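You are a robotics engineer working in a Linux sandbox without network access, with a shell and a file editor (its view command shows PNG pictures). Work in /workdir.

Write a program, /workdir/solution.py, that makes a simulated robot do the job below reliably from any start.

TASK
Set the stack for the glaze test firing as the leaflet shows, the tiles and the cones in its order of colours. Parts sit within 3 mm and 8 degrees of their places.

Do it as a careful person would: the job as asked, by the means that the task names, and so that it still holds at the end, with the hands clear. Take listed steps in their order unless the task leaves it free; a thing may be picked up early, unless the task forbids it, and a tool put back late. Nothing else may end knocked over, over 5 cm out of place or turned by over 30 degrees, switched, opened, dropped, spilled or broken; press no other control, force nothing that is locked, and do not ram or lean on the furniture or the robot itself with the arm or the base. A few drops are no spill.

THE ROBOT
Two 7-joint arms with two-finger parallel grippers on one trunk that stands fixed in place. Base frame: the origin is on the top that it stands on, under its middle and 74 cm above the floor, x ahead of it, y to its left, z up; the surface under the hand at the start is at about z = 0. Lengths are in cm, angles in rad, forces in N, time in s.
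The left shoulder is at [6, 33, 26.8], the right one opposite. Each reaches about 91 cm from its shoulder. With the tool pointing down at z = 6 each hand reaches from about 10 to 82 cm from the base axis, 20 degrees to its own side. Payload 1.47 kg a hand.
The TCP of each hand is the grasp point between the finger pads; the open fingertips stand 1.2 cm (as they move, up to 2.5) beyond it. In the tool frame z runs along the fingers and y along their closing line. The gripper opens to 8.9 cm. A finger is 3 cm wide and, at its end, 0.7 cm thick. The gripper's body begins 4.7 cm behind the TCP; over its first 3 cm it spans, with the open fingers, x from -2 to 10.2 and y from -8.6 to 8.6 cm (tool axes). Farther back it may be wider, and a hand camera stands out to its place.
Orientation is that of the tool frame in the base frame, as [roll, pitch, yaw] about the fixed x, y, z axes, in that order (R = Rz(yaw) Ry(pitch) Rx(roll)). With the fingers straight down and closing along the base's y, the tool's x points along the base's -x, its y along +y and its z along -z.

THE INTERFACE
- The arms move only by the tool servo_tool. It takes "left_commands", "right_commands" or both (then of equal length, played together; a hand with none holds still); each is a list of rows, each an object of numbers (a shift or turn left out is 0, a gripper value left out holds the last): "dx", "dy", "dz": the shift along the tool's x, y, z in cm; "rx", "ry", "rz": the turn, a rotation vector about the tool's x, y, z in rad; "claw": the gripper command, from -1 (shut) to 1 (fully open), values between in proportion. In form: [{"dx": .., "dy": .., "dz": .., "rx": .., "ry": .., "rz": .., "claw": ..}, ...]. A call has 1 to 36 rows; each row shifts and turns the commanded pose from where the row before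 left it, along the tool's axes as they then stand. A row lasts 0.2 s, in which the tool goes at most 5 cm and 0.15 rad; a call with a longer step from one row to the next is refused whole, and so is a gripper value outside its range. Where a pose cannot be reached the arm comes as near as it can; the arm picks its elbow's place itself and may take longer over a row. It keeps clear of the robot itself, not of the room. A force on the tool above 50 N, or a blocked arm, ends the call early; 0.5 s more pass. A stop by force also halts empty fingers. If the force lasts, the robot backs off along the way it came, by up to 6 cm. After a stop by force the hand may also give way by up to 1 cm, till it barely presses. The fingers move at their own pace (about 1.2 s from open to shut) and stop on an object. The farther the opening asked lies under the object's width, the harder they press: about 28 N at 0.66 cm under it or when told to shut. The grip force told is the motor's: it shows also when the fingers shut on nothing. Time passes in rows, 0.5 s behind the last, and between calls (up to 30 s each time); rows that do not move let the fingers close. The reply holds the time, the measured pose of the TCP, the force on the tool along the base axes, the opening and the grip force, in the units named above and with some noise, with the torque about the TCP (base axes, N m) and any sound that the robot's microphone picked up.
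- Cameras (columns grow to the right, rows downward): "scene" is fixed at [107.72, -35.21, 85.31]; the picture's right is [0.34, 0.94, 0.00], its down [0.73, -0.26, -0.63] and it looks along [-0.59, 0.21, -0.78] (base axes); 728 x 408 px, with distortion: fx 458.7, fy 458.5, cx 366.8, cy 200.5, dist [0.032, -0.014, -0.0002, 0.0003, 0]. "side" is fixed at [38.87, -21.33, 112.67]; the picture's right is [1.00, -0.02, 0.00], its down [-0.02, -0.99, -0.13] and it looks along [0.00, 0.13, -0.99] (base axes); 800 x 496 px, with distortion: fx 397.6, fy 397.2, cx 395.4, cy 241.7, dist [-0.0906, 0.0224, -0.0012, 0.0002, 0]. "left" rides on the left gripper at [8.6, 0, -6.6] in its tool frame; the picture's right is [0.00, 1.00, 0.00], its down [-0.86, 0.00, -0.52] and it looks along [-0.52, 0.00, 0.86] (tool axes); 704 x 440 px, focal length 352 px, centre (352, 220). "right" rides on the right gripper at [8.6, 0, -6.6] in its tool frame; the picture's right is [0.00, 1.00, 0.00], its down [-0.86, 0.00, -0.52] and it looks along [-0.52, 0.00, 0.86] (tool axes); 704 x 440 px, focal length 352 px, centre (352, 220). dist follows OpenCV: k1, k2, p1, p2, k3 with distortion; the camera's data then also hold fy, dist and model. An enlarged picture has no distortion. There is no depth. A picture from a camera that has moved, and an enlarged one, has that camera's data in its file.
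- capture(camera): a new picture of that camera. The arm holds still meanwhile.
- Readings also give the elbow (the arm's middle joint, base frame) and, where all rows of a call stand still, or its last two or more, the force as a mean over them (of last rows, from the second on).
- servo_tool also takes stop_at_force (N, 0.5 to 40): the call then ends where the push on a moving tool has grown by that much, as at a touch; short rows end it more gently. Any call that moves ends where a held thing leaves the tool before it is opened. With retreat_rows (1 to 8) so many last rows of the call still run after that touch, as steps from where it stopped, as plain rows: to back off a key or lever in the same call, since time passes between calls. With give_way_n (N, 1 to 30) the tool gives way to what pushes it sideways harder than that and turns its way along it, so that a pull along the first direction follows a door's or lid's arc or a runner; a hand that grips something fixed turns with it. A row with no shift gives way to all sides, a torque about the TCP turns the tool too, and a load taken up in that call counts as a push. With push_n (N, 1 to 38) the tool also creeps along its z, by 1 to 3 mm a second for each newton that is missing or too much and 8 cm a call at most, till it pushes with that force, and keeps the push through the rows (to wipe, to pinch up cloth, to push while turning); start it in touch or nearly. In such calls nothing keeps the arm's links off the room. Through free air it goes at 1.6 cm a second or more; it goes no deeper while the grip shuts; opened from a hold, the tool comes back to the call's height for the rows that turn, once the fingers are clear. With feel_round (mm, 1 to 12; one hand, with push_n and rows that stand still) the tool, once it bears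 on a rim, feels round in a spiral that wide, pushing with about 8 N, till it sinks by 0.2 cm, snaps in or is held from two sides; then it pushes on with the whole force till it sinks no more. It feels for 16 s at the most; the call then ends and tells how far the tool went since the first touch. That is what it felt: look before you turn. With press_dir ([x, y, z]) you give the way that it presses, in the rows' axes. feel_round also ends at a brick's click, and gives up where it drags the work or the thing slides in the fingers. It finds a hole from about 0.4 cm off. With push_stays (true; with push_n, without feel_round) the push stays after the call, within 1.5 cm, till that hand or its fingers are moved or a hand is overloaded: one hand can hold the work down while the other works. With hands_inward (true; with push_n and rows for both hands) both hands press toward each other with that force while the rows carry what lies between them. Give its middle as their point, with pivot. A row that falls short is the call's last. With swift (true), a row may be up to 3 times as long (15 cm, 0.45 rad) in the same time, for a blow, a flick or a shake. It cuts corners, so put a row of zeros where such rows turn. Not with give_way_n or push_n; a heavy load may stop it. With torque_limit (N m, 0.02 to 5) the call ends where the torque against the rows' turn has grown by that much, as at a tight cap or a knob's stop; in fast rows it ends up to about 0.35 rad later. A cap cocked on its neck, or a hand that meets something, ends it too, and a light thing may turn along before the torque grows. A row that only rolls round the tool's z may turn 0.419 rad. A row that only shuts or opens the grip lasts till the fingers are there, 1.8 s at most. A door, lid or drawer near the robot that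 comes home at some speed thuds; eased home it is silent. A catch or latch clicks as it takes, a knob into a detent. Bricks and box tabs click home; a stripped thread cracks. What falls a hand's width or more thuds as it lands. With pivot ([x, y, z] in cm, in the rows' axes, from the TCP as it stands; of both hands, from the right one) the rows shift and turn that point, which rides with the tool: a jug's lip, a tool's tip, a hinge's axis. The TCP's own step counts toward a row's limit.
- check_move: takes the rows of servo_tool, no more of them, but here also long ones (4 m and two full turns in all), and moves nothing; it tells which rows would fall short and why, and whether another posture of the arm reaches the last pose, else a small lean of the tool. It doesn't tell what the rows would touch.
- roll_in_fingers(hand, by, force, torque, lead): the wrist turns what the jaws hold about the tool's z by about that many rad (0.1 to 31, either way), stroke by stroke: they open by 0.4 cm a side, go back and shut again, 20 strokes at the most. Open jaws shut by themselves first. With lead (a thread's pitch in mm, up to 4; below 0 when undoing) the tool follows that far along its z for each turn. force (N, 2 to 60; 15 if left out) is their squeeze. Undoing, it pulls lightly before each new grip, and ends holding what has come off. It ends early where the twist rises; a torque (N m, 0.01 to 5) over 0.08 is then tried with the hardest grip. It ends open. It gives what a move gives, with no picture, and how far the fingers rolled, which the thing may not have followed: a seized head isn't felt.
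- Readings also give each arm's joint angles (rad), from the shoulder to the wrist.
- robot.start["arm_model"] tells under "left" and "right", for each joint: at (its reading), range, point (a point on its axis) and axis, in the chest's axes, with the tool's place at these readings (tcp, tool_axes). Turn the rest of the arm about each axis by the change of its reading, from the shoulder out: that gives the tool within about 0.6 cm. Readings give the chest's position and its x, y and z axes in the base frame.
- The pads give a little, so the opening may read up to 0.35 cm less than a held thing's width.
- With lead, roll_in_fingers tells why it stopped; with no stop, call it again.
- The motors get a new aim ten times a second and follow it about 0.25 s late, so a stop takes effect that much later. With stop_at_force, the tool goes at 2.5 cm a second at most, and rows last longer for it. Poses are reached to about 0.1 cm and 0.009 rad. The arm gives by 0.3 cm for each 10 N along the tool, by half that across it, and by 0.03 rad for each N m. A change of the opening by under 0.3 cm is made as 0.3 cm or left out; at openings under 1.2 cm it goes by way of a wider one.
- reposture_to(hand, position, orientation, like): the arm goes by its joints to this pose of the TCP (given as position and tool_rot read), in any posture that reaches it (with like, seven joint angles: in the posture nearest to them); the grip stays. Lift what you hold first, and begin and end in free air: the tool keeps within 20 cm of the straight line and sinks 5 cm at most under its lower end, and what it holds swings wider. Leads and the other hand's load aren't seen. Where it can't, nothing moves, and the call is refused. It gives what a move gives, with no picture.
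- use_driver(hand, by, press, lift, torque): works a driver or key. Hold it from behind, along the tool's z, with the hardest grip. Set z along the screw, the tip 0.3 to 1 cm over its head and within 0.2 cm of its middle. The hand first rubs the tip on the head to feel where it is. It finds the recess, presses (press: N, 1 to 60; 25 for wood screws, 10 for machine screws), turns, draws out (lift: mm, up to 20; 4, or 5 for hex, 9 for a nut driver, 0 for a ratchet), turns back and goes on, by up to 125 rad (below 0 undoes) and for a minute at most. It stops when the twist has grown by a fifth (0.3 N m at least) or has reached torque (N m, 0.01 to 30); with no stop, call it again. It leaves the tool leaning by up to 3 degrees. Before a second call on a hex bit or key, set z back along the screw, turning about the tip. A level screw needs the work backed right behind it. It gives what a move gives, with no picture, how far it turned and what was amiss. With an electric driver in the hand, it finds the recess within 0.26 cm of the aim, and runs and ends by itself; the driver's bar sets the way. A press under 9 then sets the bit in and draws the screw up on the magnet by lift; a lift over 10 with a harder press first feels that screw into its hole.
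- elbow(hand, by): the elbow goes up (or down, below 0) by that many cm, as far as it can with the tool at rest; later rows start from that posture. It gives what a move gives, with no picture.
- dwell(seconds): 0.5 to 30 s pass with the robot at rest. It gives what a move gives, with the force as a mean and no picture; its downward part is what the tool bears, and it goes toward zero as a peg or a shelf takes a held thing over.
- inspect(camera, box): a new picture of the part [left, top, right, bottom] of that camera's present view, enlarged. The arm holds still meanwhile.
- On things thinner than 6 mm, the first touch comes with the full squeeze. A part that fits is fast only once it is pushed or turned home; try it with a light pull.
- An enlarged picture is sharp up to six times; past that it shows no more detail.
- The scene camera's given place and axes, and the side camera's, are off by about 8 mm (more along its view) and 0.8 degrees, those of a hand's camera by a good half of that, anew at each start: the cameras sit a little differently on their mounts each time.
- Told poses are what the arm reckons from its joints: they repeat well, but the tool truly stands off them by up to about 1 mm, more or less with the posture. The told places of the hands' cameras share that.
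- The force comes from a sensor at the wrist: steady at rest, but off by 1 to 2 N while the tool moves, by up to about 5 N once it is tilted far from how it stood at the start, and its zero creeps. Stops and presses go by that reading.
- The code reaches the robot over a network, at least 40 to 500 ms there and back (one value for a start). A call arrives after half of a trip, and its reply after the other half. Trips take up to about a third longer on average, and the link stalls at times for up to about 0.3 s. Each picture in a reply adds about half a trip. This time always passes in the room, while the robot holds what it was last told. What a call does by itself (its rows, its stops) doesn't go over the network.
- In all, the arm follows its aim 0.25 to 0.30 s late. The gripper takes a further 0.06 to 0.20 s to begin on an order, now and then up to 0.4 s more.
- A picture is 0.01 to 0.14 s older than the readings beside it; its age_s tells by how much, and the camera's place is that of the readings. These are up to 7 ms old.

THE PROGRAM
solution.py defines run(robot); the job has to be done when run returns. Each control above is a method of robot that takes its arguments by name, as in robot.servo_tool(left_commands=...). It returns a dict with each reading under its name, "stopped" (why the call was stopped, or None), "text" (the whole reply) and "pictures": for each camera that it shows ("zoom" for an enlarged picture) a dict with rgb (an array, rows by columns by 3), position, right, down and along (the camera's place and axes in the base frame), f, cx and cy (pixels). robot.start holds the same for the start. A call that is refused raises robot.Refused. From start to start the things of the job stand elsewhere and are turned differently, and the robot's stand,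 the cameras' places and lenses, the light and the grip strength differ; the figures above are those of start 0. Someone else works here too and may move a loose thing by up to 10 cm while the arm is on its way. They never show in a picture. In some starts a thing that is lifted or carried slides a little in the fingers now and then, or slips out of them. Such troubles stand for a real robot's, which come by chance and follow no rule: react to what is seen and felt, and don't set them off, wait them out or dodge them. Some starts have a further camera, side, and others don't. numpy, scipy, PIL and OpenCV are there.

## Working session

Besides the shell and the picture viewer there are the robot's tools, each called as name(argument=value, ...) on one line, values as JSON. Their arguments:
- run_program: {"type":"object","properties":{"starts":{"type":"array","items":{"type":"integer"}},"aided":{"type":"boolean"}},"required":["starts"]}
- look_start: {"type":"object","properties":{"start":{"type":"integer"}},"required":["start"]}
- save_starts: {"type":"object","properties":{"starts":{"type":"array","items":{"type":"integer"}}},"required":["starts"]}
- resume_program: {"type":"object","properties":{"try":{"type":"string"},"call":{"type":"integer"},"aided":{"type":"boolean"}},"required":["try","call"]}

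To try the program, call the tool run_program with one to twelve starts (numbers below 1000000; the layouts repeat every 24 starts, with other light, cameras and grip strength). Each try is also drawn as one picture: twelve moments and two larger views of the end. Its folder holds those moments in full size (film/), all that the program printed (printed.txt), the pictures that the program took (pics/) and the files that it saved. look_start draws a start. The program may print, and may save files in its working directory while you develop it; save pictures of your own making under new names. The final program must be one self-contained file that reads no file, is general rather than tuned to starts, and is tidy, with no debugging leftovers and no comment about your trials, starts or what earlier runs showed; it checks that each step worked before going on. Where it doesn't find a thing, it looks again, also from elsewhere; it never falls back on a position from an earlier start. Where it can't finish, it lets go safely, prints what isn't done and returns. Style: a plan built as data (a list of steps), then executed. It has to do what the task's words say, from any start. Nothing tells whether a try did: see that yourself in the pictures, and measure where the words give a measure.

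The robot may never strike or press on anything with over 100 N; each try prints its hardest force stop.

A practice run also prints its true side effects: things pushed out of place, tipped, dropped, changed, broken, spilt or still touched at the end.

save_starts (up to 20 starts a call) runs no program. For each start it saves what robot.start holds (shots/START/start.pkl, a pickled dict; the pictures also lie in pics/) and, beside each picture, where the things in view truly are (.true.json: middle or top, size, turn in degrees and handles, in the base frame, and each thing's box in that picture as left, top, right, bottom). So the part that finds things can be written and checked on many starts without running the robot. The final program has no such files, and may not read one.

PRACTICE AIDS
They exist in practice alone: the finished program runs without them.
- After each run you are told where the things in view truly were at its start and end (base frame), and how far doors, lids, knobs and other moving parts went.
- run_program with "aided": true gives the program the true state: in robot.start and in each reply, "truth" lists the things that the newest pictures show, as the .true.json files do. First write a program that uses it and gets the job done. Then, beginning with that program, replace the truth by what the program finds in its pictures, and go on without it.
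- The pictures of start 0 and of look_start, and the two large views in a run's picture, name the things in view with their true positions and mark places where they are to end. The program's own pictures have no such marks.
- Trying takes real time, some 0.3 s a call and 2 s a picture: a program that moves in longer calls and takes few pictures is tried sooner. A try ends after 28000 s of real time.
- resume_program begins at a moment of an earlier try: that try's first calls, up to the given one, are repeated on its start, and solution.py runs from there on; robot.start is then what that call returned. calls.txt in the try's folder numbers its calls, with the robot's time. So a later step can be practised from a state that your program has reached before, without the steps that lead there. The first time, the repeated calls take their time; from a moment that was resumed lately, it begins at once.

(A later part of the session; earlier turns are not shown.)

```bash
cd /workdir && cat src/50_space.py src/55_grips.py src/60_rig.py
```

```text
# ------------------------------------------------------------------------ room to move in

TRAVEL_ROOM = 2.0       # kept around the hand and its load on free moves
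TIGHT_ROOM = 0.15       # kept around the fingers beside a part
ARM_ROOM = 1.2          # kept around the arm's links on top of either
LOW_ELBOW = 1.2         # past this lean of the upper arm the robot raises its elbow by itself
BENT_WRIST = 0.3        # the robot finds no way to a wrist that is straighter than this
FAR = 5.0               # more room than this does not matter

# The camera mast between the arms, and the space behind the robot's table.
MAST = [Solid(corners) for corners in (
    cylinder(5.1, 0, 4.2, corners=12), cylinder(3.8, 4, 7.2, corners=12),
    box((-11, 7.7), (-3, 3), (6.8, 9.7)),
    np.vstack([ring(2.3, 9, x=-1, corners=8), ring(2.3, 70, x=-15.6, corners=8)]),
    box((-24, 8), (-10, 10), (62, 100)))]
BEHIND = Solid(box((-100, -28), (-100, 100), (-1, 32)))


def wall_solids(wall):
    """The wall and the shelf on it, from the pose of the table's back edge (x into the wall)."""
    return [Solid(box(xs, (-200, 200), zs)).moved(wall)
            for xs, zs in (((1, 100), (-10, 200)), ((-21, 100), (71, 200)))]


def nearest(solids, points, reach):
    """Each point's distance from the solids, up to that reach."""
    distance = np.full(len(points), float(reach))
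    order = np.argsort(points[:, 2])
    x, y, z = points[order].T
    for solid in solids:
        low, high = solid.low - reach, solid.high + reach
        a, b = np.searchsorted(z, (low[2], high[2]))
        near = order[a:b][(x[a:b] > low[0]) & (x[a:b] < high[0])
                          & (y[a:b] > low[1]) & (y[a:b] < high[1])]
        if len(near):
            distance[near] = np.minimum(distance[near], solid.distance(points[near]))
    return distance


class Space:
    """The room that an arm has among solids, above a floor and beside the other arm's spheres.

    load is what the hand holds, as a thing in the tool's axes.
    """

    def __init__(self, arm, solids, spheres, width, load=None, floor=0.0):
        self.arm, self.solids, self.spheres, self.floor, self.load = arm, solids, spheres, floor, load
        self.points, self.extra = hand_skin(round(width, 1))
        self.bulk = HAND_SOLIDS[:3]
        if load:
            more = skin(load.solids, max(1.2, load.kind.radius / 6))
            self.points, self.extra = np.vstack([self.points, more]), np.r_[self.extra, 0 * more[:, 0]]
            self.bulk = self.bulk + load.solids
        self.peaks = np.vstack([s.corners[::len(s.corners) // 9 + 1] for s in solids])

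    def hand_room(self, tools):
        points = apply(tools, self.points)
        room = nearest(self.solids + self.arm.column, points.reshape(-1, 3), TRAVEL_ROOM + 1)
        room = np.minimum(room.reshape(points.shape[:2]), points[..., 2] - self.floor) - self.extra
        pose, peak = np.nonzero(length(self.peaks - tools[:, None, :3, 3]) < 25)
        local = np.einsum("nji,nj->ni", tools[pose, :3, :3], self.peaks[peak] - tools[pose, :3, 3])
        room = room.min(1)
        np.minimum.at(room, pose, nearest(self.bulk, local, TRAVEL_ROOM + 1))
        return room

    def arm_room(self, q):
        centres, tools = self.arm.spheres(q)
        links, radii = self.arm.links, self.arm.radii
        outer = centres[:, links < 7]
        room = nearest(self.solids, outer.reshape(-1, 3), FAR + 7).reshape(outer.shape[:2])
        room = np.minimum(room, outer[..., 2] - self.floor * (links[links < 7] > 4))
        room = (room - radii[links < 7]).min(1)
        outer = centres[:, (links > 4) & (links < 7)]
        column = self.arm.column[0].distance(outer.reshape(-1, 3)).reshape(outer.shape[:2])
        room = np.minimum(room, column.min(1) - 5)
        if self.load:
            corners = apply(tools @ self.load.pose, self.load.kind.corners[:8])
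            centres = np.concatenate([centres, corners], 1)
            links, radii = np.r_[links, [7] * 8], np.r_[radii, [1] * 8]
        for these, (those, sizes) in (
                (links > 0, self.spheres),
                (links > 5, (centres[:, links < 4], radii[links < 4] - 1)),
                (links > 6, (centres[:, links == 4], radii[links == 4] - 1))):
            apart = length(centres[:, these, None] - those[..., None, :, :])
            room = np.minimum(room, (apart - radii[these, None] - sizes).min((1, 2)))
        return room - ARM_ROOM

    def room(self, q):
        room = self.arm_room(q)
        free = room > -2
        if free.any():
            room[free] = np.minimum(room[free], self.hand_room(self.arm.tool(q[free])))
        return room

    def lean(self, tools):
        """How far a shelf in the hand leans; any other load may lean as it likes."""
        if not self.load or self.load.kind is not TOP_SHELF:
            return np.zeros(len(tools))
        return np.arccos((tools @ self.load.pose)[:, 2, 2].clip(-1, 1))

    def passable(self, starts, ends):
        """Which of these straight moves of the joints are clear and keep to the arm's rules."""
        first, last = self.arm.tool(starts)[:, :3, 3], self.arm.tool(ends)[:, :3, 3]
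        rooms = np.c_[self.room(starts), self.room(ends)] - 0.3
        sweep = np.abs(ends - starts) @ (40, 40, 30, 30, 15, 15, 8)
        good = (starts[:, 5] * ends[:, 5] > 0) | (self.load is None)
        for parts in 2 ** np.arange(1, 8):
            index = np.repeat(np.flatnonzero(good & (sweep / parts > 1.5)), parts // 2)
            if not len(index):
                break
            share = np.resize(np.arange(1, parts, 2) / parts, len(index))[:, None]
            q = starts[index] + share * (ends - starts)[index]
            tools, a, b = self.arm.tool(q), first[index], last[index]
            tcp = tools[:, :3, 3]
            along = np.sum((tcp - a) * (b - a), axis=1) / (length(b - a) ** 2 + 1e-6)
            fine = ((length(tcp - a - along.clip(0, 1)[:, None] * (b - a)) < 16)
                    & (tcp[:, 2] > np.minimum(a[:, 2], b[:, 2]) - 3.5) & (self.lean(tools) < 0.2))
            good[index[~fine]] = False
            needed = (rooms[index] + 0.05 * sweep[index, None] * np.c_[share, 1 - share]).min(1)
            index, q, needed = (a[good[index]] for a in (index, q, needed))
            if len(index):
                good[index[self.room(q) < needed.clip(max=TRAVEL_ROOM)]] = False
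        return good

    def raised(self, q, height):
        tools = self.arm.tool(q)
        for share in (0.25, 0.5, 0.75, 1):
            q = self.arm.follow(q, at(z=height * share) @ tools, 1)
        return q

    def waypoints(self, start, goal, spread, random):
        """Free postures scattered round the way between two postures."""
        ends = np.array([start, goal])
        high = [self.raised(ends, height) for height in (6, 12, 22)]
        share = random.uniform(0, 1, (90, 1)).round(1)
        q = high[1][0] + share * (high[1][1] - high[1][0]) + random.normal(0, spread, (90, 7))
        for _ in range(4 if self.load and self.load.kind is TOP_SHELF else 0):
            loads = self.arm.tool(q) @ self.load.pose
            level = frame(spin(2, np.arctan2(loads[:, 1, 0], loads[:, 0, 0])), loads[:, :3, 3])
            q = self.arm.follow(q, level @ inverse(self.load.pose), 2)
        q = np.vstack([*high, q])
        q = q[(self.arm.room_in_joints(q) > 0.12) & (self.lean(self.arm.tool(q)) < 0.05)
              & (np.abs(q[:, 1]) < max(LOW_ELBOW, *np.abs(ends[:, 1]))) & (np.abs(q[:, 5]) > BENT_WRIST)]
        return q[self.room(q) > TRAVEL_ROOM + 0.4] if len(q) else q

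    def route(self, start, goal, random, direct=True):
        """Postures that lead from start to goal by clear moves, or None."""
        if direct and self.passable(start[None], goal[None])[0]:
            return [goal]
        if self.load and start[5] * goal[5] < 0:
            return None
        trees = [[(0.0, [start])], [(0.0, [goal])]]
        tried = {(0, 0)}
        for spread in (0.15, 0.3, 0.45, 0.6, 0.8, 0.5, 1.0, 0.7, 1.2):
            samples = self.waypoints(start, goal, spread, random)
            for tree in trees if len(samples) else ():
                costs, tips = np.array([c for c, _ in tree]), np.array([p[-1] for _, p in tree])
                prices = travel_time(samples[:, None], tips)
                parents = (prices + 0.2 * costs).argmin(1)
                for n in np.flatnonzero(self.passable(tips[parents], samples)):
                    cost, path = tree[parents[n]]
                    tree.append((cost + prices[n, parents[n]], path + [samples[n]]))
            (out, a), (back, b) = ((np.array([c for c, _ in t]), np.array([p[-1] for _, p in t]))
                                   for t in trees)
            joins = travel_time(a[:, None], b)
            ranking = np.argsort(joins * 2 + out[:, None] + back, axis=None)
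            pairs = (divmod(int(n), len(b)) for n in ranking)
            pairs = list(itertools.islice((pair for pair in pairs if pair not in tried), 80))
            tried.update(pairs)
            i, j = np.reshape(pairs, (-1, 2)).T.astype(int)
            joined = self.passable(a[i], b[j]) if pairs else np.zeros(0, bool)
            if joined.any():
                best = np.where(joined, joins[i, j] + out[i] + back[j], np.inf).argmin()
                return self.shortened(trees[0][i[best]][1] + trees[1][j[best]][1][::-1], direct)
        return None

    def shortened(self, path, direct):
        """The path without its start and without the postures that can be left out."""
        path, kept, here = np.array(path), [], 0
        while here < len(path) - 1:
            clear = self.passable(np.tile(path[here], (len(path) - here - 1, 1)), path[here + 1:])
            clear[-1] &= direct or here > 0
            here += 1 + max(np.flatnonzero(clear), default=0)
            kept.append(path[here])
        return kept


def easy(arm, q):
    """Which postures the robot readily takes and leaves."""
    return (arm.room_in_joints(q) > 0.25) & (np.abs(q[:, 1]) < LOW_ELBOW) & (q[:, 5] > BENT_WRIST)


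def travel_time(a, b):
    """About how many seconds a move between postures takes; the wrist is slow to bend over."""
    change = np.abs(a - b)
    return (1.2 * change.any(-1) + 0.8 * change.max(-1) + 0.5 * change @ (1, 1, 0.8, 0.8, 0.5, 0.5, 0.1)
            + 5 * (a[..., 5] * b[..., 5] < 0))


# ------------------------------------------------------------------- grips and approaches

PLAY = 1.4              # the jaws open this much wider than the part
STAND_OFF = 7.0         # a look from close by is taken this far back along the fingers
SHELF_LEAN = 0.44       # a low shelf is raised to this lean before it leaves its rest
# How far the jaws are tilted to get under a low shelf, how far they then reach over its
# edge, and the cost of that.
WEDGES = [(0.72, 2.7, 0), (0.84, 2.5, 2), (0.96, 2.25, 8)]

# tool is the tool's pose in the part's axes while the part is carried. Jaws that come askew
# turn the part by that angle as they shut.
Grip = namedtuple("Grip", "tool width cost wedge bite askew", defaults=[0, 0, 0])
# A way of meeting a part at a pose. grip is the grip, turned by one of the part's symmetries;
# empty and loaded are the tool's poses from the part outward; the postures are those at the
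# part and at the ends of these ways.
Station = namedtuple("Station", "cost grip empty loaded opening posture empty_posture loaded_posture")


def shelf_grips():
    """Grips on the top shelf's edges: square ones that start as a wedge, and level ones."""
    for side, half, offsets in ((0, 10.25, (0, 2.6, 5.2)), (np.pi / 2, 8, (0, 2.3, 4.5, 7))):
        offsets = {sign * offset for offset in offsets for sign in (1, -1)}
        styles = [(0, *wedge) for wedge in WEDGES] + [(skew, 0, 3.4, 3 * abs(skew)) for skew in (-0.7, 0, 0.7)]
        for offset, roll, (skew, wedge, bite, cost) in itertools.product(
                offsets, (np.pi / 2, -np.pi / 2), styles):
            axes = pointing(side + skew - roll, 0, roll)
            edge = spin(2, side) @ (-half, offset, 0.45)
            tool = frame(axes, edge + axes[:, 2] * (bite - fingertip_reach(0.9)))
            yield Grip(tool, 0.9, cost + 0.7 * abs(offset), wedge, bite)


@functools.cache
def grips_of(kind):
    """The ways to hold a part, the plainest first."""
    grips = list(shelf_grips()) if kind is TOP_SHELF else []
    for hold, tilt in itertools.product(kind.holds, np.radians(np.arange(-75, 46, 15))):
        for yaw in (0, np.pi) if kind.turns in (1, 3) else (0,):
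            axes = pointing(yaw, tilt)
            pad = (0.8 * np.sign(tilt), 0, fingertip_reach(hold.width) - (0.8 if tilt else 1.0))
            cost = hold.cost + 5 * abs(tilt) + 3 * tilt ** 2
            grips.append(Grip(frame(axes, hold.point - axes @ pad), hold.width, cost))
            if kind in (SETTER, PLAQUE) and not hold.cost and 0.4 < abs(tilt) < 0.8:
                grips += [grips[-1]._replace(cost=cost + 60, askew=turn) for turn in (-0.6, 0.6)]
    return sorted(grips, key=lambda grip: grip.cost)


def symmetries(kind, round_count=24):
    count = kind.turns or round_count
    return frame(spin(2, np.arange(count) * 2 * np.pi / count))


def rise_of(kind):
    """How far a part is lifted straight up, to be clear of where it sits."""
    return 2.5 if kind is not TOP_SHELF else 1.5


def lies_low(kind, pose):
    """Whether this is a shelf that lies too low for a level hand."""
    return kind is TOP_SHELF and pose[2, 3] < 6


def ways(kind, pose, grip):
    """The tool's poses from a part outward, empty and loaded, and the opening to come with."""
    tool = pose @ at(yaw=grip.askew) @ grip.tool
    if kind is not TOP_SHELF:
        above = at(z=rise_of(kind)) @ tool
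        way = [tool, above, above @ at(z=-STAND_OFF / 2), above @ at(z=-STAND_OFF)]
        return way, way, min(grip.width + PLAY + 6 * abs(grip.askew), FULL_OPENING)
    if not lies_low(kind, pose):
        loaded = [at(z=z) @ tool for z in (0, rise_of(kind), 3.5, 6)]
        return [tool @ at(z=-z) for z in (0, 3, 6, 9)], loaded, grip.width + PLAY
    return shelf_pickup(pose, grip)


def shelf_pickup(pose, grip):
    """The ways for a low shelf.

    The tilted jaws wedge its edge, and flatten as they raise it about the far end of its rest.
    """
    inward = grip.tool[:3, 2]
    ahead = frame(np.c_[inward, np.cross((0, 0, 1), inward), (0, 0, 1)])
    tool, ahead = inverse(ahead) @ grip.tool, pose @ ahead
    edge, hinge = (-10.25, 4.7) if abs(inward[0]) > 0.7 else (-8, 5.1)

    def jaws(lean, wedge, play=0.0):
        """The tool and its opening when the shelf leans, and the jaws stand at an angle to it."""
        width = (0.9 + grip.bite * max(0, np.sin(wedge))) / np.cos(wedge) + play
        tilted = spin(1, wedge)
        tcp = tilted @ (grip.bite - fingertip_reach(width), 0, width / 2 - play / 5) + (edge, tool[1, 3], 0)
        raised = ahead @ at(hinge) @ frame(spin(1, lean)) @ at(-hinge)
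        return raised @ frame(tilted @ tool[:3, :3], tcp), width

    entry, opening = jaws(0, grip.wedge, 1.0)
    shares = np.linspace(0, 1, 7)
    arc = [jaws(SHELF_LEAN * share, (grip.wedge + 0.03) * (1 - share ** 1.4) - 0.03)[0] for share in shares]
    level = at(z=13) @ pose @ grip.tool
    loaded = arc + [at(z=3) @ arc[-1], between(at(z=3) @ arc[-1], level, 0.5), level]
    return [entry @ at(z=-z) for z in (0, 3, 6.5, 10)], loaded, opening


def stations(kind, pose, grip, space_for):
    """The stations at which an arm can meet a part with that grip, the cheapest first.

    space_for(width, load, also) gives the arm's space without the part, plus the things in also.
    """
    if lies_low(kind, pose) and not grip.wedge:
        return []
    grips = [grip._replace(tool=turn @ grip.tool) for turn in symmetries(kind)]
    empty, loaded, opening = map(np.array, zip(*(ways(kind, pose, g) for g in grips)))
    bare = space_for(opening[0], None, [Thing(kind, pose)])
    full = space_for(grip.width, Thing(kind, inverse(grip.tool)), [])
    arm = bare.arm
    rooms = [space.hand_room(way.reshape(-1, 4, 4)).reshape(way.shape[:2]) for space, way in (
        (bare, empty), (full, loaded[:, -3:]), (space_for(grip.width, None, []), loaded[:, :-3]))]
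    hand_room = np.hstack(rooms).min(1)
    usable = np.flatnonzero((hand_room > TIGHT_ROOM) & (rooms[0][:, -1] > 1) & (rooms[1][:, -1] > 1))
    index, q = arm.postures(empty[usable, 0], max(32, 200 // len(grips)))
    if not len(index):
        return []
    index, room = usable[index], bare.arm_room(q)
    index, q, room = index[room > 0], q[room > 0], room[room > 0]
    slack, ends, swing = arm.room_in_joints(q), [], 0
    for way, space in ((empty, bare), (loaded, full)):
        end = q
        for n in range(1, way.shape[1] if len(q) else 0):
            end = arm.follow(end, way[index, n])
            missed = np.maximum(*gap(arm.tool(end), way[index, n])) > 0.02
            slack = np.minimum(slack, arm.room_in_joints(end) - missed)
            room = np.minimum(room, space.arm_room(end))
        ends.append(end)
        swing = swing + np.abs(end - q).max(1)
    cost = (grip.cost + 3 * swing + 25 * (0.4 - slack).clip(0) + 1.5 * (4 - room).clip(0)
            + 8 * (0.7 - hand_room[index]).clip(0) + 15 * (np.abs(q[:, 1]) - LOW_ELBOW).clip(0))
    bend = np.abs([end[:, 5] for end in ends]).min(0)
    cost += 20 * (BENT_WRIST + 0.1 - bend).clip(0) + 4 * (q[:, 5] < 0) * (kind is not TOP_SHELF)
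    good = np.flatnonzero((slack > 0.1) & (room > 0))
    return [Station(cost[n], grips[index[n]], empty[index[n]], loaded[index[n]], opening[0],
                    q[n], ends[0][n], ends[1][n]) for n in good[np.argsort(cost[good])][:150]]


# ----------------------------------------------------------------------- driving the arms

class Rig:
    """The arms and cameras, with their latest readings and what each hand holds."""

    def __init__(self, robot):
        self.robot, self.readings = robot, dict(robot.start)
        self.arms = {hand: Arm(robot.start, hand) for hand in HANDS}
        self.cameras = {name: Camera() for name in ("scene", *HANDS)}
        self.aims = {hand: self.tool(hand) for hand in HANDS}
        self.loads = dict.fromkeys(HANDS)       # things with their poses in the tool's axes

    def call(self, control, **arguments):
        try:
            reply = getattr(self.robot, control)(**arguments)
        except self.robot.Refused as refusal:
            raise Trouble(f"the robot refused: {refusal}") from refusal
        self.readings.update(reply)
        return reply

    def tool(self, hand):
        return frame(Rotation.from_euler("xyz", self.readings[f"{hand}_tool_rot"]).as_matrix(),
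                     self.readings[f"{hand}_position"])

    def posture(self, hand):
        return self.readings[f"{hand}_joint angles"] * self.arms[hand].sign

    def width(self, hand):
        return float(np.clip(self.readings[f"{hand}_width"], 0, FULL_OPENING))

    def carried(self, hands=HANDS):
        """What these hands hold, in the base frame."""
        return [Thing(self.loads[hand].kind, self.tool(hand) @ self.loads[hand].pose)
                for hand in hands if self.loads[hand]]

    def screens(self, hand=None, posture=None, loaded=True):
        """The robot as it stands, or with one arm in another posture."""
        solids, centres, radii = MAST + solids_of(self.carried() if loaded else []), [], []
        for name, arm in self.arms.items():
            q = posture if name == hand else self.posture(name)
            tool = arm.tool(q) if name == hand else self.tool(name)
            gripper = finger_solids(round(self.width(name), 1)) + HAND_SOLIDS[:2]
            solids += arm.column + [solid.moved(tool) for solid in gripper]
            centres.append(arm.spheres(q[None])[0][0, arm.links < 7])
            radii.append(arm.radii[arm.links < 7])
        return Screens(solids, np.vstack(centres), np.concatenate(radii))

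    def view(self, name, picture=None):
        picture = picture or self.call("capture", camera=name)["pictures"][name]
        return View(picture, self.cameras[name], self.screens())

    def jaws(self, hand, width):
        """Opens or shuts the jaws to a width; with 0 they grip."""
        self.call("servo_tool", **{f"{hand}_commands": [{"claw": 2 * width / FULL_OPENING - 1}]})

    def on_aim(self, hand):
        distance, angle = gap(self.aims[hand], self.tool(hand))
        return distance < 0.15 and angle < 0.014

    def glide(self, hand, poses, pace, guard=None):
        """Moves the tool through the poses, pace cm a row. Returns why it stopped, or None.

        The rows go on from the last aim, unless the tool stands well off it.
        """
        rows, here = [], self.aims[hand] if self.on_aim(hand) else self.tool(hand)
        for pose in poses:
            distance, angle = gap(here, pose)
            count = max(1, int(np.ceil(max(distance / pace, angle / min(0.12, 0.06 * pace)))))
            path = [between(here, pose, n / count) for n in range(count + 1)]
            for a, b in itertools.pairwise(path):
                step = inverse(a) @ b
                values = (*step[:3, 3], *rotation_vector(step[:3, :3]))
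                rows.append(dict(zip(("dx", "dy", "dz", "rx", "ry", "rz"), map(float, values))))
            here = pose
        options, self.aims[hand] = {"stop_at_force": guard} if guard else {}, here
        for n in range(0, len(rows), 36):
            stopped = self.call("servo_tool", **{f"{hand}_commands": rows[n:n + 36]}, **options)["stopped"]
            if stopped:
                return stopped
        return None

    def swing(self, hand, posture):
        """Moves the arm by its joints. Returns why it stopped, or None."""
        arm = self.arms[hand]
        tool = self.aims[hand] = arm.tool(posture)
        return self.call("reposture_to", hand=hand, position=tool[:3, 3].tolist(),
                         orientation=Rotation.from_matrix(tool[:3, :3]).as_euler("xyz").tolist(),
                         like=(posture * arm.sign).tolist())["stopped"]
```

```bash
cd /workdir && cat src/65_table.py src/70_bench.py
```

```text
# ------------------------------------------------------------------- the table and the wall

class Table:
    """The table top, as a rectangle in the axes of its back edge (x points into the wall)."""

    def __init__(self, edge, low, high):
        self.edge, self.low, self.high = edge, low, high

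    def area(self, step, centre=(0, 0, 0), reach=np.inf):
        """A grid of points on the top, up to that reach from a centre."""
        middle = apply(inverse(self.edge), np.array([centre], float))[0, :2].clip(self.low, self.high)
        xs, ys = (np.arange(a, b, step) for a, b in
                  zip(np.maximum(self.low, middle - reach), np.minimum(self.high, middle + reach)))
        x, y = np.meshgrid(xs, ys, indexing="ij")
        return apply(self.edge, np.stack([x, y, 0 * x], -1))


def measure_table(views):
    """Finds the table's top and the side on which the wall stands. None if that does not show."""
    area = box(np.arange(-50, 150), np.arange(-120, 120), (0,)).reshape(200, 240, 3)
    votes = {colour: np.zeros(area.shape[:2]) for colour in ("table", "cream", "brown")}
    seen = np.full(area.shape[:2], 0.1)
    for view in views:
        sees = view.sees(area.reshape(-1, 3)).reshape(area.shape[:2])
        sees &= length(area - view.eye[:3, 3]) < 3 * view.eye[2, 3]
        pixels = view.project(area)[0]
        seen += sees
        for colour, vote in votes.items():
            vote += sees * view.chance(colour, pixels)
    top, wall, floor = (cv2.GaussianBlur(vote / seen, (0, 0), 2) for vote in votes.values())
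    fall = -np.stack(np.gradient(top), -1)
    border = (top * (wall + floor) > 0.1) & (length(fall) > 0.03)
    count, labels, sizes, _ = cv2.connectedComponentsWithStats(np.uint8(top > 0.5))
    inside = area[(labels > 0) & (sizes[labels, cv2.CC_STAT_AREA] > 300)]
    if len(inside) < 1000:
        return None

    def border_length(angle):
        """The length of the longest straight border that faces that way."""
        normal = np.array([np.cos(angle), np.sin(angle)])
        weights = (fall[border] @ normal).clip(0) ** 5 / length(fall[border]) ** 4
        counts = np.histogram(area[border][:, :2] @ normal, 800, (-200, 200), weights=weights)[0]
        return gaussian_filter1d(counts.astype(float), 2).max()

    sides = np.radians(np.arange(90)[:, None] + (0, 90, 180, 270))
    options = []
    for angle in max(sides, key=lambda four: sum(border_length(a) ** 2 for a in four)):
        local = apply(at(yaw=-angle), inside)[:, :2]
        low, high = np.sort(local, axis=0)[[25, -25]]
        beyond = area @ spin(2, angle)[:, 0] - high[0]
        evidence = (wall - 2 * floor)[(beyond > 4) & (beyond < 40)].sum()
        options.append((evidence * (high[0] - low[0] < 100) * (high[0] > 38), angle, low, high))
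    options.sort(key=lambda option: -option[0])
    evidence, angle, low, high = options[0]
    note("table", np.degrees(angle).round(), low.round(1), high.round(1), [round(o[0]) for o in options])  #D
    if evidence < 100 + 2 * max(options[1][0], 0):
        return None
    return Table(at(yaw=angle) @ at(high[0]), low - (high[0] - 1, -1), high - (high[0] + 1, 1))
# ------------------------------------------------------------------- what is on the table

LEAFLET_HEIGHT, PART_HEIGHT = 27.0, 7.0
LOOSE_KINDS = [TOP_SHELF, SETTER, PLAQUE, CUP, *TILES.values(), PROP, EXTENSION, *CONES.values()]
MOUNT_SPREAD = (0.45, 0.45, 0.45, 0.008, 0.008, 0.008)
ARM_SPREAD = (0.07, 0.07, 0.07, 0.002, 0.002, 0.002)


class Bench:
    """What is known of the table and its things, and the arms' moves among them."""

    def __init__(self, rig):
        self.rig, self.table, self.things = rig, None, []
        self.floor = LEAFLET_HEIGHT         # the hands stay above all that is not found yet
        self.random = np.random.default_rng(0)
        self.first_views = {name: rig.view(name, rig.robot.start["pictures"][name])
                            for name in rig.cameras}
        self.views = list(self.first_views.values())

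    def of_kind(self, kind):
        return [thing for thing in self.things if thing.kind is kind]

    def others(self, *things):
        return [thing for thing in self.things if thing not in things]

    def space(self, hand, width, load, things, alone=False):
        """An arm's space among these things; if it is alone, the other arm will make way."""
        other = self.rig.arms[other_hand(hand)]
        solids = [*MAST, BEHIND, *other.column, *solids_of(things)]
        solids += wall_solids(self.table.edge) if self.table else []
        spheres = other.spheres(self.rig.posture(other_hand(hand))[None])[0][0], other.radii + 1.5
        if alone:
            spheres = other.shoulder[None], np.array([16.0])
        return Space(self.rig.arms[hand], solids, spheres, width, load, self.floor)

    def space_now(self, hand):
        things = self.things + self.rig.carried([other_hand(hand)])
        return self.space(hand, self.rig.width(hand), self.rig.loads[hand], things)

    def travel(self, hand, route):
        """Takes an arm to the last posture of a route, by other clear moves where these are not."""
        direct = True
        for attempt in range(5):
            space, path = self.space_now(hand), np.array([self.rig.posture(hand), *route])
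            if attempt or not space.passable(path[:-1], path[1:]).all():
                route = space.route(path[0], path[-1], self.random, direct)
            if route is None:
                raise Trouble(f"no clear way for the {hand} arm")
            for n, posture in enumerate(route):
                if n and not space.passable(self.rig.posture(hand)[None], posture[None])[0]:
                    break
                try:
                    stopped = self.rig.swing(hand, posture)
                except Trouble:
                    direct = False
                    break
                if stopped:
                    raise Trouble(f"the {hand} arm was stopped: {stopped}")
            else:
                return
        raise Trouble(f"the {hand} arm does not get there")

    def make_way(self, hand, points):
        """Moves an arm well clear of the points, unless it is so already."""
        arm, draw, count = self.rig.arms[hand], self.random.uniform, 500
        now, space, points = self.rig.posture(hand), self.space_now(hand), cKDTree(points)

        def apart(q):
            return points.query(arm.spheres(q)[0][:, arm.links > 2])[0].min(1)

        if apart(now[None]) > 20:
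            return
        places = arm.shoulder + np.c_[draw(-30, 70, count), draw(-40, 40, count), draw(-5, 40, count)]
        tools = frame(pointing(draw(-np.pi, np.pi, count), draw(0, 0.8, count)), places)
        q = arm.postures(tools[space.hand_room(tools) > TRAVEL_ROOM + 0.5], 10)[1]
        q = q[easy(arm, q)]
        q = q[(space.arm_room(q) > 3) & (apart(q) > apart(now[None]) + 2)]
        merit = apart(q).clip(max=26) - 1.5 * travel_time(q, now)
        for posture in q[np.argsort(-merit)][:18:3]:
            route = space.route(now, posture, self.random)
            if route:
                note("  make way", hand, apart(now[None]).round(), apart(posture[None]).round())  #D
                self.travel(hand, route)
                return

    def clear_for(self, hand, path):
        """Has the other arm make way for an arm that will pass through these postures."""
        arm = self.rig.arms[hand]
        centres, tools = arm.spheres(np.vstack([np.linspace(a, b, 8) for a, b in itertools.pairwise(path)]))
        points = [centres[:, arm.links > 2].reshape(-1, 3)]
        if self.rig.loads[hand]:
            load = self.rig.loads[hand]
            points.append(apply(tools @ load.pose, load.kind.corners[:8]).reshape(-1, 3))
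        self.make_way(other_hand(hand), np.vstack(points))

    def go(self, leg):
        """Takes a hand along a leg, to the outer end of its station."""
        self.clear_for(leg.hand, [self.rig.posture(leg.hand), *leg.route, leg.station.posture,
                                  leg.station.empty_posture])
        self.travel(leg.hand, leg.route)

    def viewpoints(self, hand, points, needs, distances, yaw):
        """Postures for a look at the points, with how much of their needs each would meet."""
        arm, space, draw = self.rig.arms[hand], self.space_now(hand), self.random.uniform
        count = 70
        yaws = draw(-np.pi, np.pi, count) if yaw is None else yaw + draw(-0.4, 0.4, count)
        eyes = frame(pointing(yaws, draw(-0.6, 0.3, count), draw(-0.3, 0.3, count))) @ HAND_CAMERA
        aims = points[self.random.choice(len(points), count, p=needs / needs.sum())]
        middle = np.average(points, 0, needs)
        aims = middle + (aims - middle) * draw(0, 1, (count, 1)) * (np.ptp(points) > 0)
        eyes[:, :3, 3] = aims - draw(*distances, (count, 1)) * (eyes[:, :3, :3] @ (0, -0.15, 1))
        tools = eyes @ inverse(HAND_CAMERA)
        tools = tools[space.hand_room(tools) > TRAVEL_ROOM + 0.5]
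        index, q = arm.postures(tools, 16)
        index, q = index[easy(arm, q)], q[easy(arm, q)]
        good = space.arm_room(q) > 3 if len(q) else []
        index, q = index[good], q[good]
        times = travel_time(q, self.rig.posture(hand))
        things = Screens(solids_of(self.things))
        for n in np.unique(index):
            best = np.where(index == n, times, np.inf).argmin()
            view = copy.copy(self.first_views[hand])
            view.told, view.screens = tools[n] @ HAND_CAMERA, self.rig.screens(hand, q[best])
            met = shown(view, points, things) @ needs
            yield met / (1 + 0.04 * times[best]), hand, q[best]

    def look_over(self, points, needs, distances, hands=HANDS, yaw=None):
        """Goes to where a hand camera shows the points best; returns its view, or None."""
        options = [option for hand in hands if not self.rig.loads[hand]
                   for option in self.viewpoints(hand, points, needs, distances, yaw)]
        for met, hand, posture in sorted(options, key=lambda option: -option[0])[:6]:
            route = met > 0 and self.space_now(hand).route(self.rig.posture(hand), posture, self.random)
            if route:
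                try:
                    self.travel(hand, route)
                    return self.rig.view(hand)
                except Trouble as trouble:
                    print(f"Choosing another viewpoint: {trouble}.")
        return None

    def look_at(self, things, distances, hands=HANDS, yaw=None):
        points = np.vstack([apply(thing.pose, thing.kind.corners) + (0, 0, 0.3) for thing in things])
        points = points[::len(points) // 200 + 1]
        return self.look_over(points, np.ones(len(points)), distances, hands, yaw)

    def measure_table(self):
        """Balances the cameras and measures the table from all views so far."""
        for camera in self.rig.cameras.values():
            camera.balance([view for view in self.views if view.camera is camera])
        views = [view for view in self.views if view.camera.table is not None]
        self.table = measure_table(views) or self.table
        return self.table

    def hand_views(self):
        return [view for view in self.views if view.camera is not self.rig.cameras["scene"]
                and view.camera.table is not None]

    def find_wall(self):
        """Finds the wall in the first pictures; if need be the wrists turn to look around."""
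        for hand in HANDS:
            tool = self.rig.tool(hand)
            if tool[2, 3] < self.floor + 5:
                self.rig.glide(hand, [at(z=self.floor + 5 - tool[2, 3]) @ tool], 3)
        turns = {hand: -1.5 * np.sign(self.rig.posture(hand)[6]) for hand in HANDS}
        for hand in HANDS * 3:
            if self.measure_table():
                return
            self.rig.swing(hand, self.rig.posture(hand) + np.eye(7)[6] * turns[hand])
            self.views.append(self.rig.view(hand))
        raise Trouble("the table's back edge is not seen")

    def cover(self, views, times, distances, most, area=None):
        """Adds views until an area, or all of the table within reach, is seen so many times."""
        left = np.inf
        for _ in range(most):
            points = (self.table.area(3) if area is None else area).reshape(-1, 3) + (0, 0, 2)
            reach = np.min([length(points - arm.shoulder) for arm in self.rig.arms.values()], 0)
            weights = (reach < 105) / (1 + (length(points - (40, 0, 0)) / 60) ** 6)
            things = Screens(solids_of(self.of_kind(LEAFLET)))
            count = sum((shown(view, points, things) for view in views), np.zeros(len(points)))
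            needs = weights * (count < times) * 0.4 ** count / weights.sum()
            note("cover", len(views), round(needs.sum(), 3))  #D
            if needs.sum() < 0.04 or 0.2 > needs.sum() > left - 0.015:
                break
            left = needs.sum()
            view = self.look_over(points, needs, distances)
            if view:
                views.append(view)
                self.views.append(view)
            if not self.things:
                self.measure_table()
        return views

    def add(self, kind):
        """Finds as many things of a kind as are still missing. Returns whether all are there."""
        missing = kind.count - len(self.of_kind(kind))
        stand, turns = kind.stands, None
        if kind is LEAFLET:
            stand, turns = at(yaw=yaw_of(self.table.edge) - np.pi / 2), [-0.14, 0, 0.14]
        if missing:
            area = self.table.area(0.5 if kind.radius < 10 else 1.5)
            found = find(kind, [stand], self.hand_views(), self.things, area, missing, turns)
            note("add", kind.name, [(*t.pose[:3, 3].round(2), round(np.degrees(yaw_of(t.pose)), 1), round(t.score, 2)) for t in found])  #D
            self.things += found
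        return len(self.of_kind(kind)) == kind.count

    def add_all(self, kinds):
        """Finds the things, with further views from elsewhere for as long as some are missing."""
        for _ in range(4):
            missing = [kind.name for kind in kinds if not self.add(kind)]
            if not missing:
                return
            self.cover([], 1, (30, 45), 6)
        raise Trouble(f"not found: {', '.join(missing)}")

    def relocate(self, thing):
        """Looks for a thing that is not where it was, first round that place and then farther."""
        self.things, self.floor, views = self.others(thing), PART_HEIGHT, []
        try:
            for reach in (13, 30, np.inf):
                self.cover(views, 2, (28, 42), 4, self.table.area(2, thing.middle, reach))
                area = self.table.area(0.5, thing.middle, reach)
                for found in find(thing.kind, [thing.kind.stands], views, self.things, area) if views else ():
                    note("relocated", thing.kind.name, (found.pose - thing.pose)[:3, 3].round(1), off(found))  #D
                    thing.pose = found.pose
                    self.things.append(thing)
                    return
        finally:
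            self.floor = 0.0
        raise Trouble(f"the {thing.kind.name} is not found again")

    def calibrate(self):
        """Learns how each hand camera sits on its mount, from all round the marked shelf."""
        shelf, close = self.of_kind(BOTTOM_SHELF)[0], []
        for hand in HANDS:
            self.make_way(other_hand(hand), shelf.middle + grid(12, 1) + (0, 0, 35))
            for yaw in np.arange(4) * np.pi / 2:
                view = self.look_at([shelf], (22, 32), [hand], yaw)
                close += [view] if view else []
        self.views += close
        views = self.hand_views()
        freedoms = {self.rig.cameras[hand]: freedom(MOUNT_SPREAD) for hand in HANDS}
        freedoms[shelf] = on_table(shelf, 3, 0.3)
        fit([shelf], views, self.things, freedoms, (1.5, 1.2, 0.8, 0.5))
        freedoms.update({view: freedom(ARM_SPREAD) for view in views})
        support = fit([shelf], views, self.things, freedoms, (0.4, 0.3, 0.15, 0.15))[shelf]
        note("calibrated", len(close), support, [(c.pose[:3, 3].round(2), rotation_vector(c.pose[:3, :3]).round(4)) for c in self.rig.cameras.values()], shelf.pose[:2, 3], np.degrees(yaw_of(shelf.pose)))  #D
        if support.share < 0.4:
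            raise Trouble("the marked shelf is not seen clearly")

    def add_furniture(self):
        """Adds what the parts sit on, and the empty stand for the cones."""
        tiles = [self.of_kind(kind)[0].pose for kind in TILES.values()]
        rack = Thing(RACK, at(*np.median(tiles, 0)[:2, 3], yaw=yaw_of(tiles[0])))
        settle(rack, self.hand_views(), self.things)
        rest = Thing(SHELF_REST, self.of_kind(TOP_SHELF)[0].pose @ inverse(TOP_SHELF.stands))
        self.things += [rack, rest]
        self.add(CONE_STAND)

    def read_order(self, kinds, places):
        """The order of colours in which the leaflet draws some parts at these places."""
        leaflet = self.of_kind(LEAFLET)[0]
        sheet = leaflet.pose @ SHEET_AXES
        points = apply(sheet, np.array([(x, y, -0.4) for x, y in places]))
        views = self.hand_views()
        for _ in range(5):
            order = drawn_order(kinds, apply(sheet, np.c_[places, (0, 0, 0)]), sheet, views)
            if order:
                return order
            view = self.look_over(points, np.ones(3), (22, 35), yaw=yaw_of(leaflet.pose) + np.pi / 2)
            views = [view] if view else []
        raise Trouble("the leaflet is not legible")

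    def survey(self):
        """Finds the wall, the leaflet and all parts, and calibrates the hand cameras."""
        self.find_wall()
        self.cover(self.hand_views(), 2, (42, 60), 9)
        self.add_all([LEAFLET, BOTTOM_SHELF])
        self.floor = PART_HEIGHT
        self.calibrate()
        settle(self.of_kind(LEAFLET)[0], self.hand_views(), self.things)
        self.add_all(LOOSE_KINDS)
        self.add_furniture()
        self.floor = 0.0


def drawn_order(kinds, points, sheet, views):
    """The order of the kinds whose colours best match the points on a sheet, if it is plain."""
    hues = {colour: np.mean(COLOURS[colour][1], 0)[:2] for colour in kinds}
    mean = np.mean(list(hues.values()), 0)
    around = grid(0.08, 1) @ sheet[:3, :3].T
    scores = dict.fromkeys(itertools.permutations(kinds), 0.0)
    for view in views:
        rays = points - view.eye[:3, 3]
        sharpness = (rays @ sheet[:3, 2] / length(rays) ** 2).min() * view.focal[0]
        if sharpness > 6 and view.sees((points[:, None] + 8 * around).reshape(-1, 3)).all():
            rgb = pick(view.rgb, view.project(points[:, None] + around)[0]).mean(1)
            seen = tones(rgb / view.camera.table * 100)[:, :2]
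            seen -= seen.mean(0)
            for order in scores:
                wanted = np.array([hues[colour] - mean for colour in order])
                scores[order] = max(scores[order], np.sum(seen * wanted)
                                    / (np.linalg.norm(wanted) * (np.linalg.norm(seen) + 0.02)))
    note("order", {"".join(c[0] for c in o): round(s, 2) for o, s in scores.items()})  #D
    second, best = sorted(scores, key=scores.get)[-2:]
    plain = scores[best] > max(0.8, scores[second] + 0.1)
    return [kinds[colour] for colour in best] if plain else None


def shown(view, points, things):
    """Which points a view shows from near and steeply enough."""
    eye = view.eye[:3, 3]
    far = length(points - eye)
    return view.sees(points, things) & (far < 75) & (eye[2] - points[:, 2] > 0.55 * far)
```

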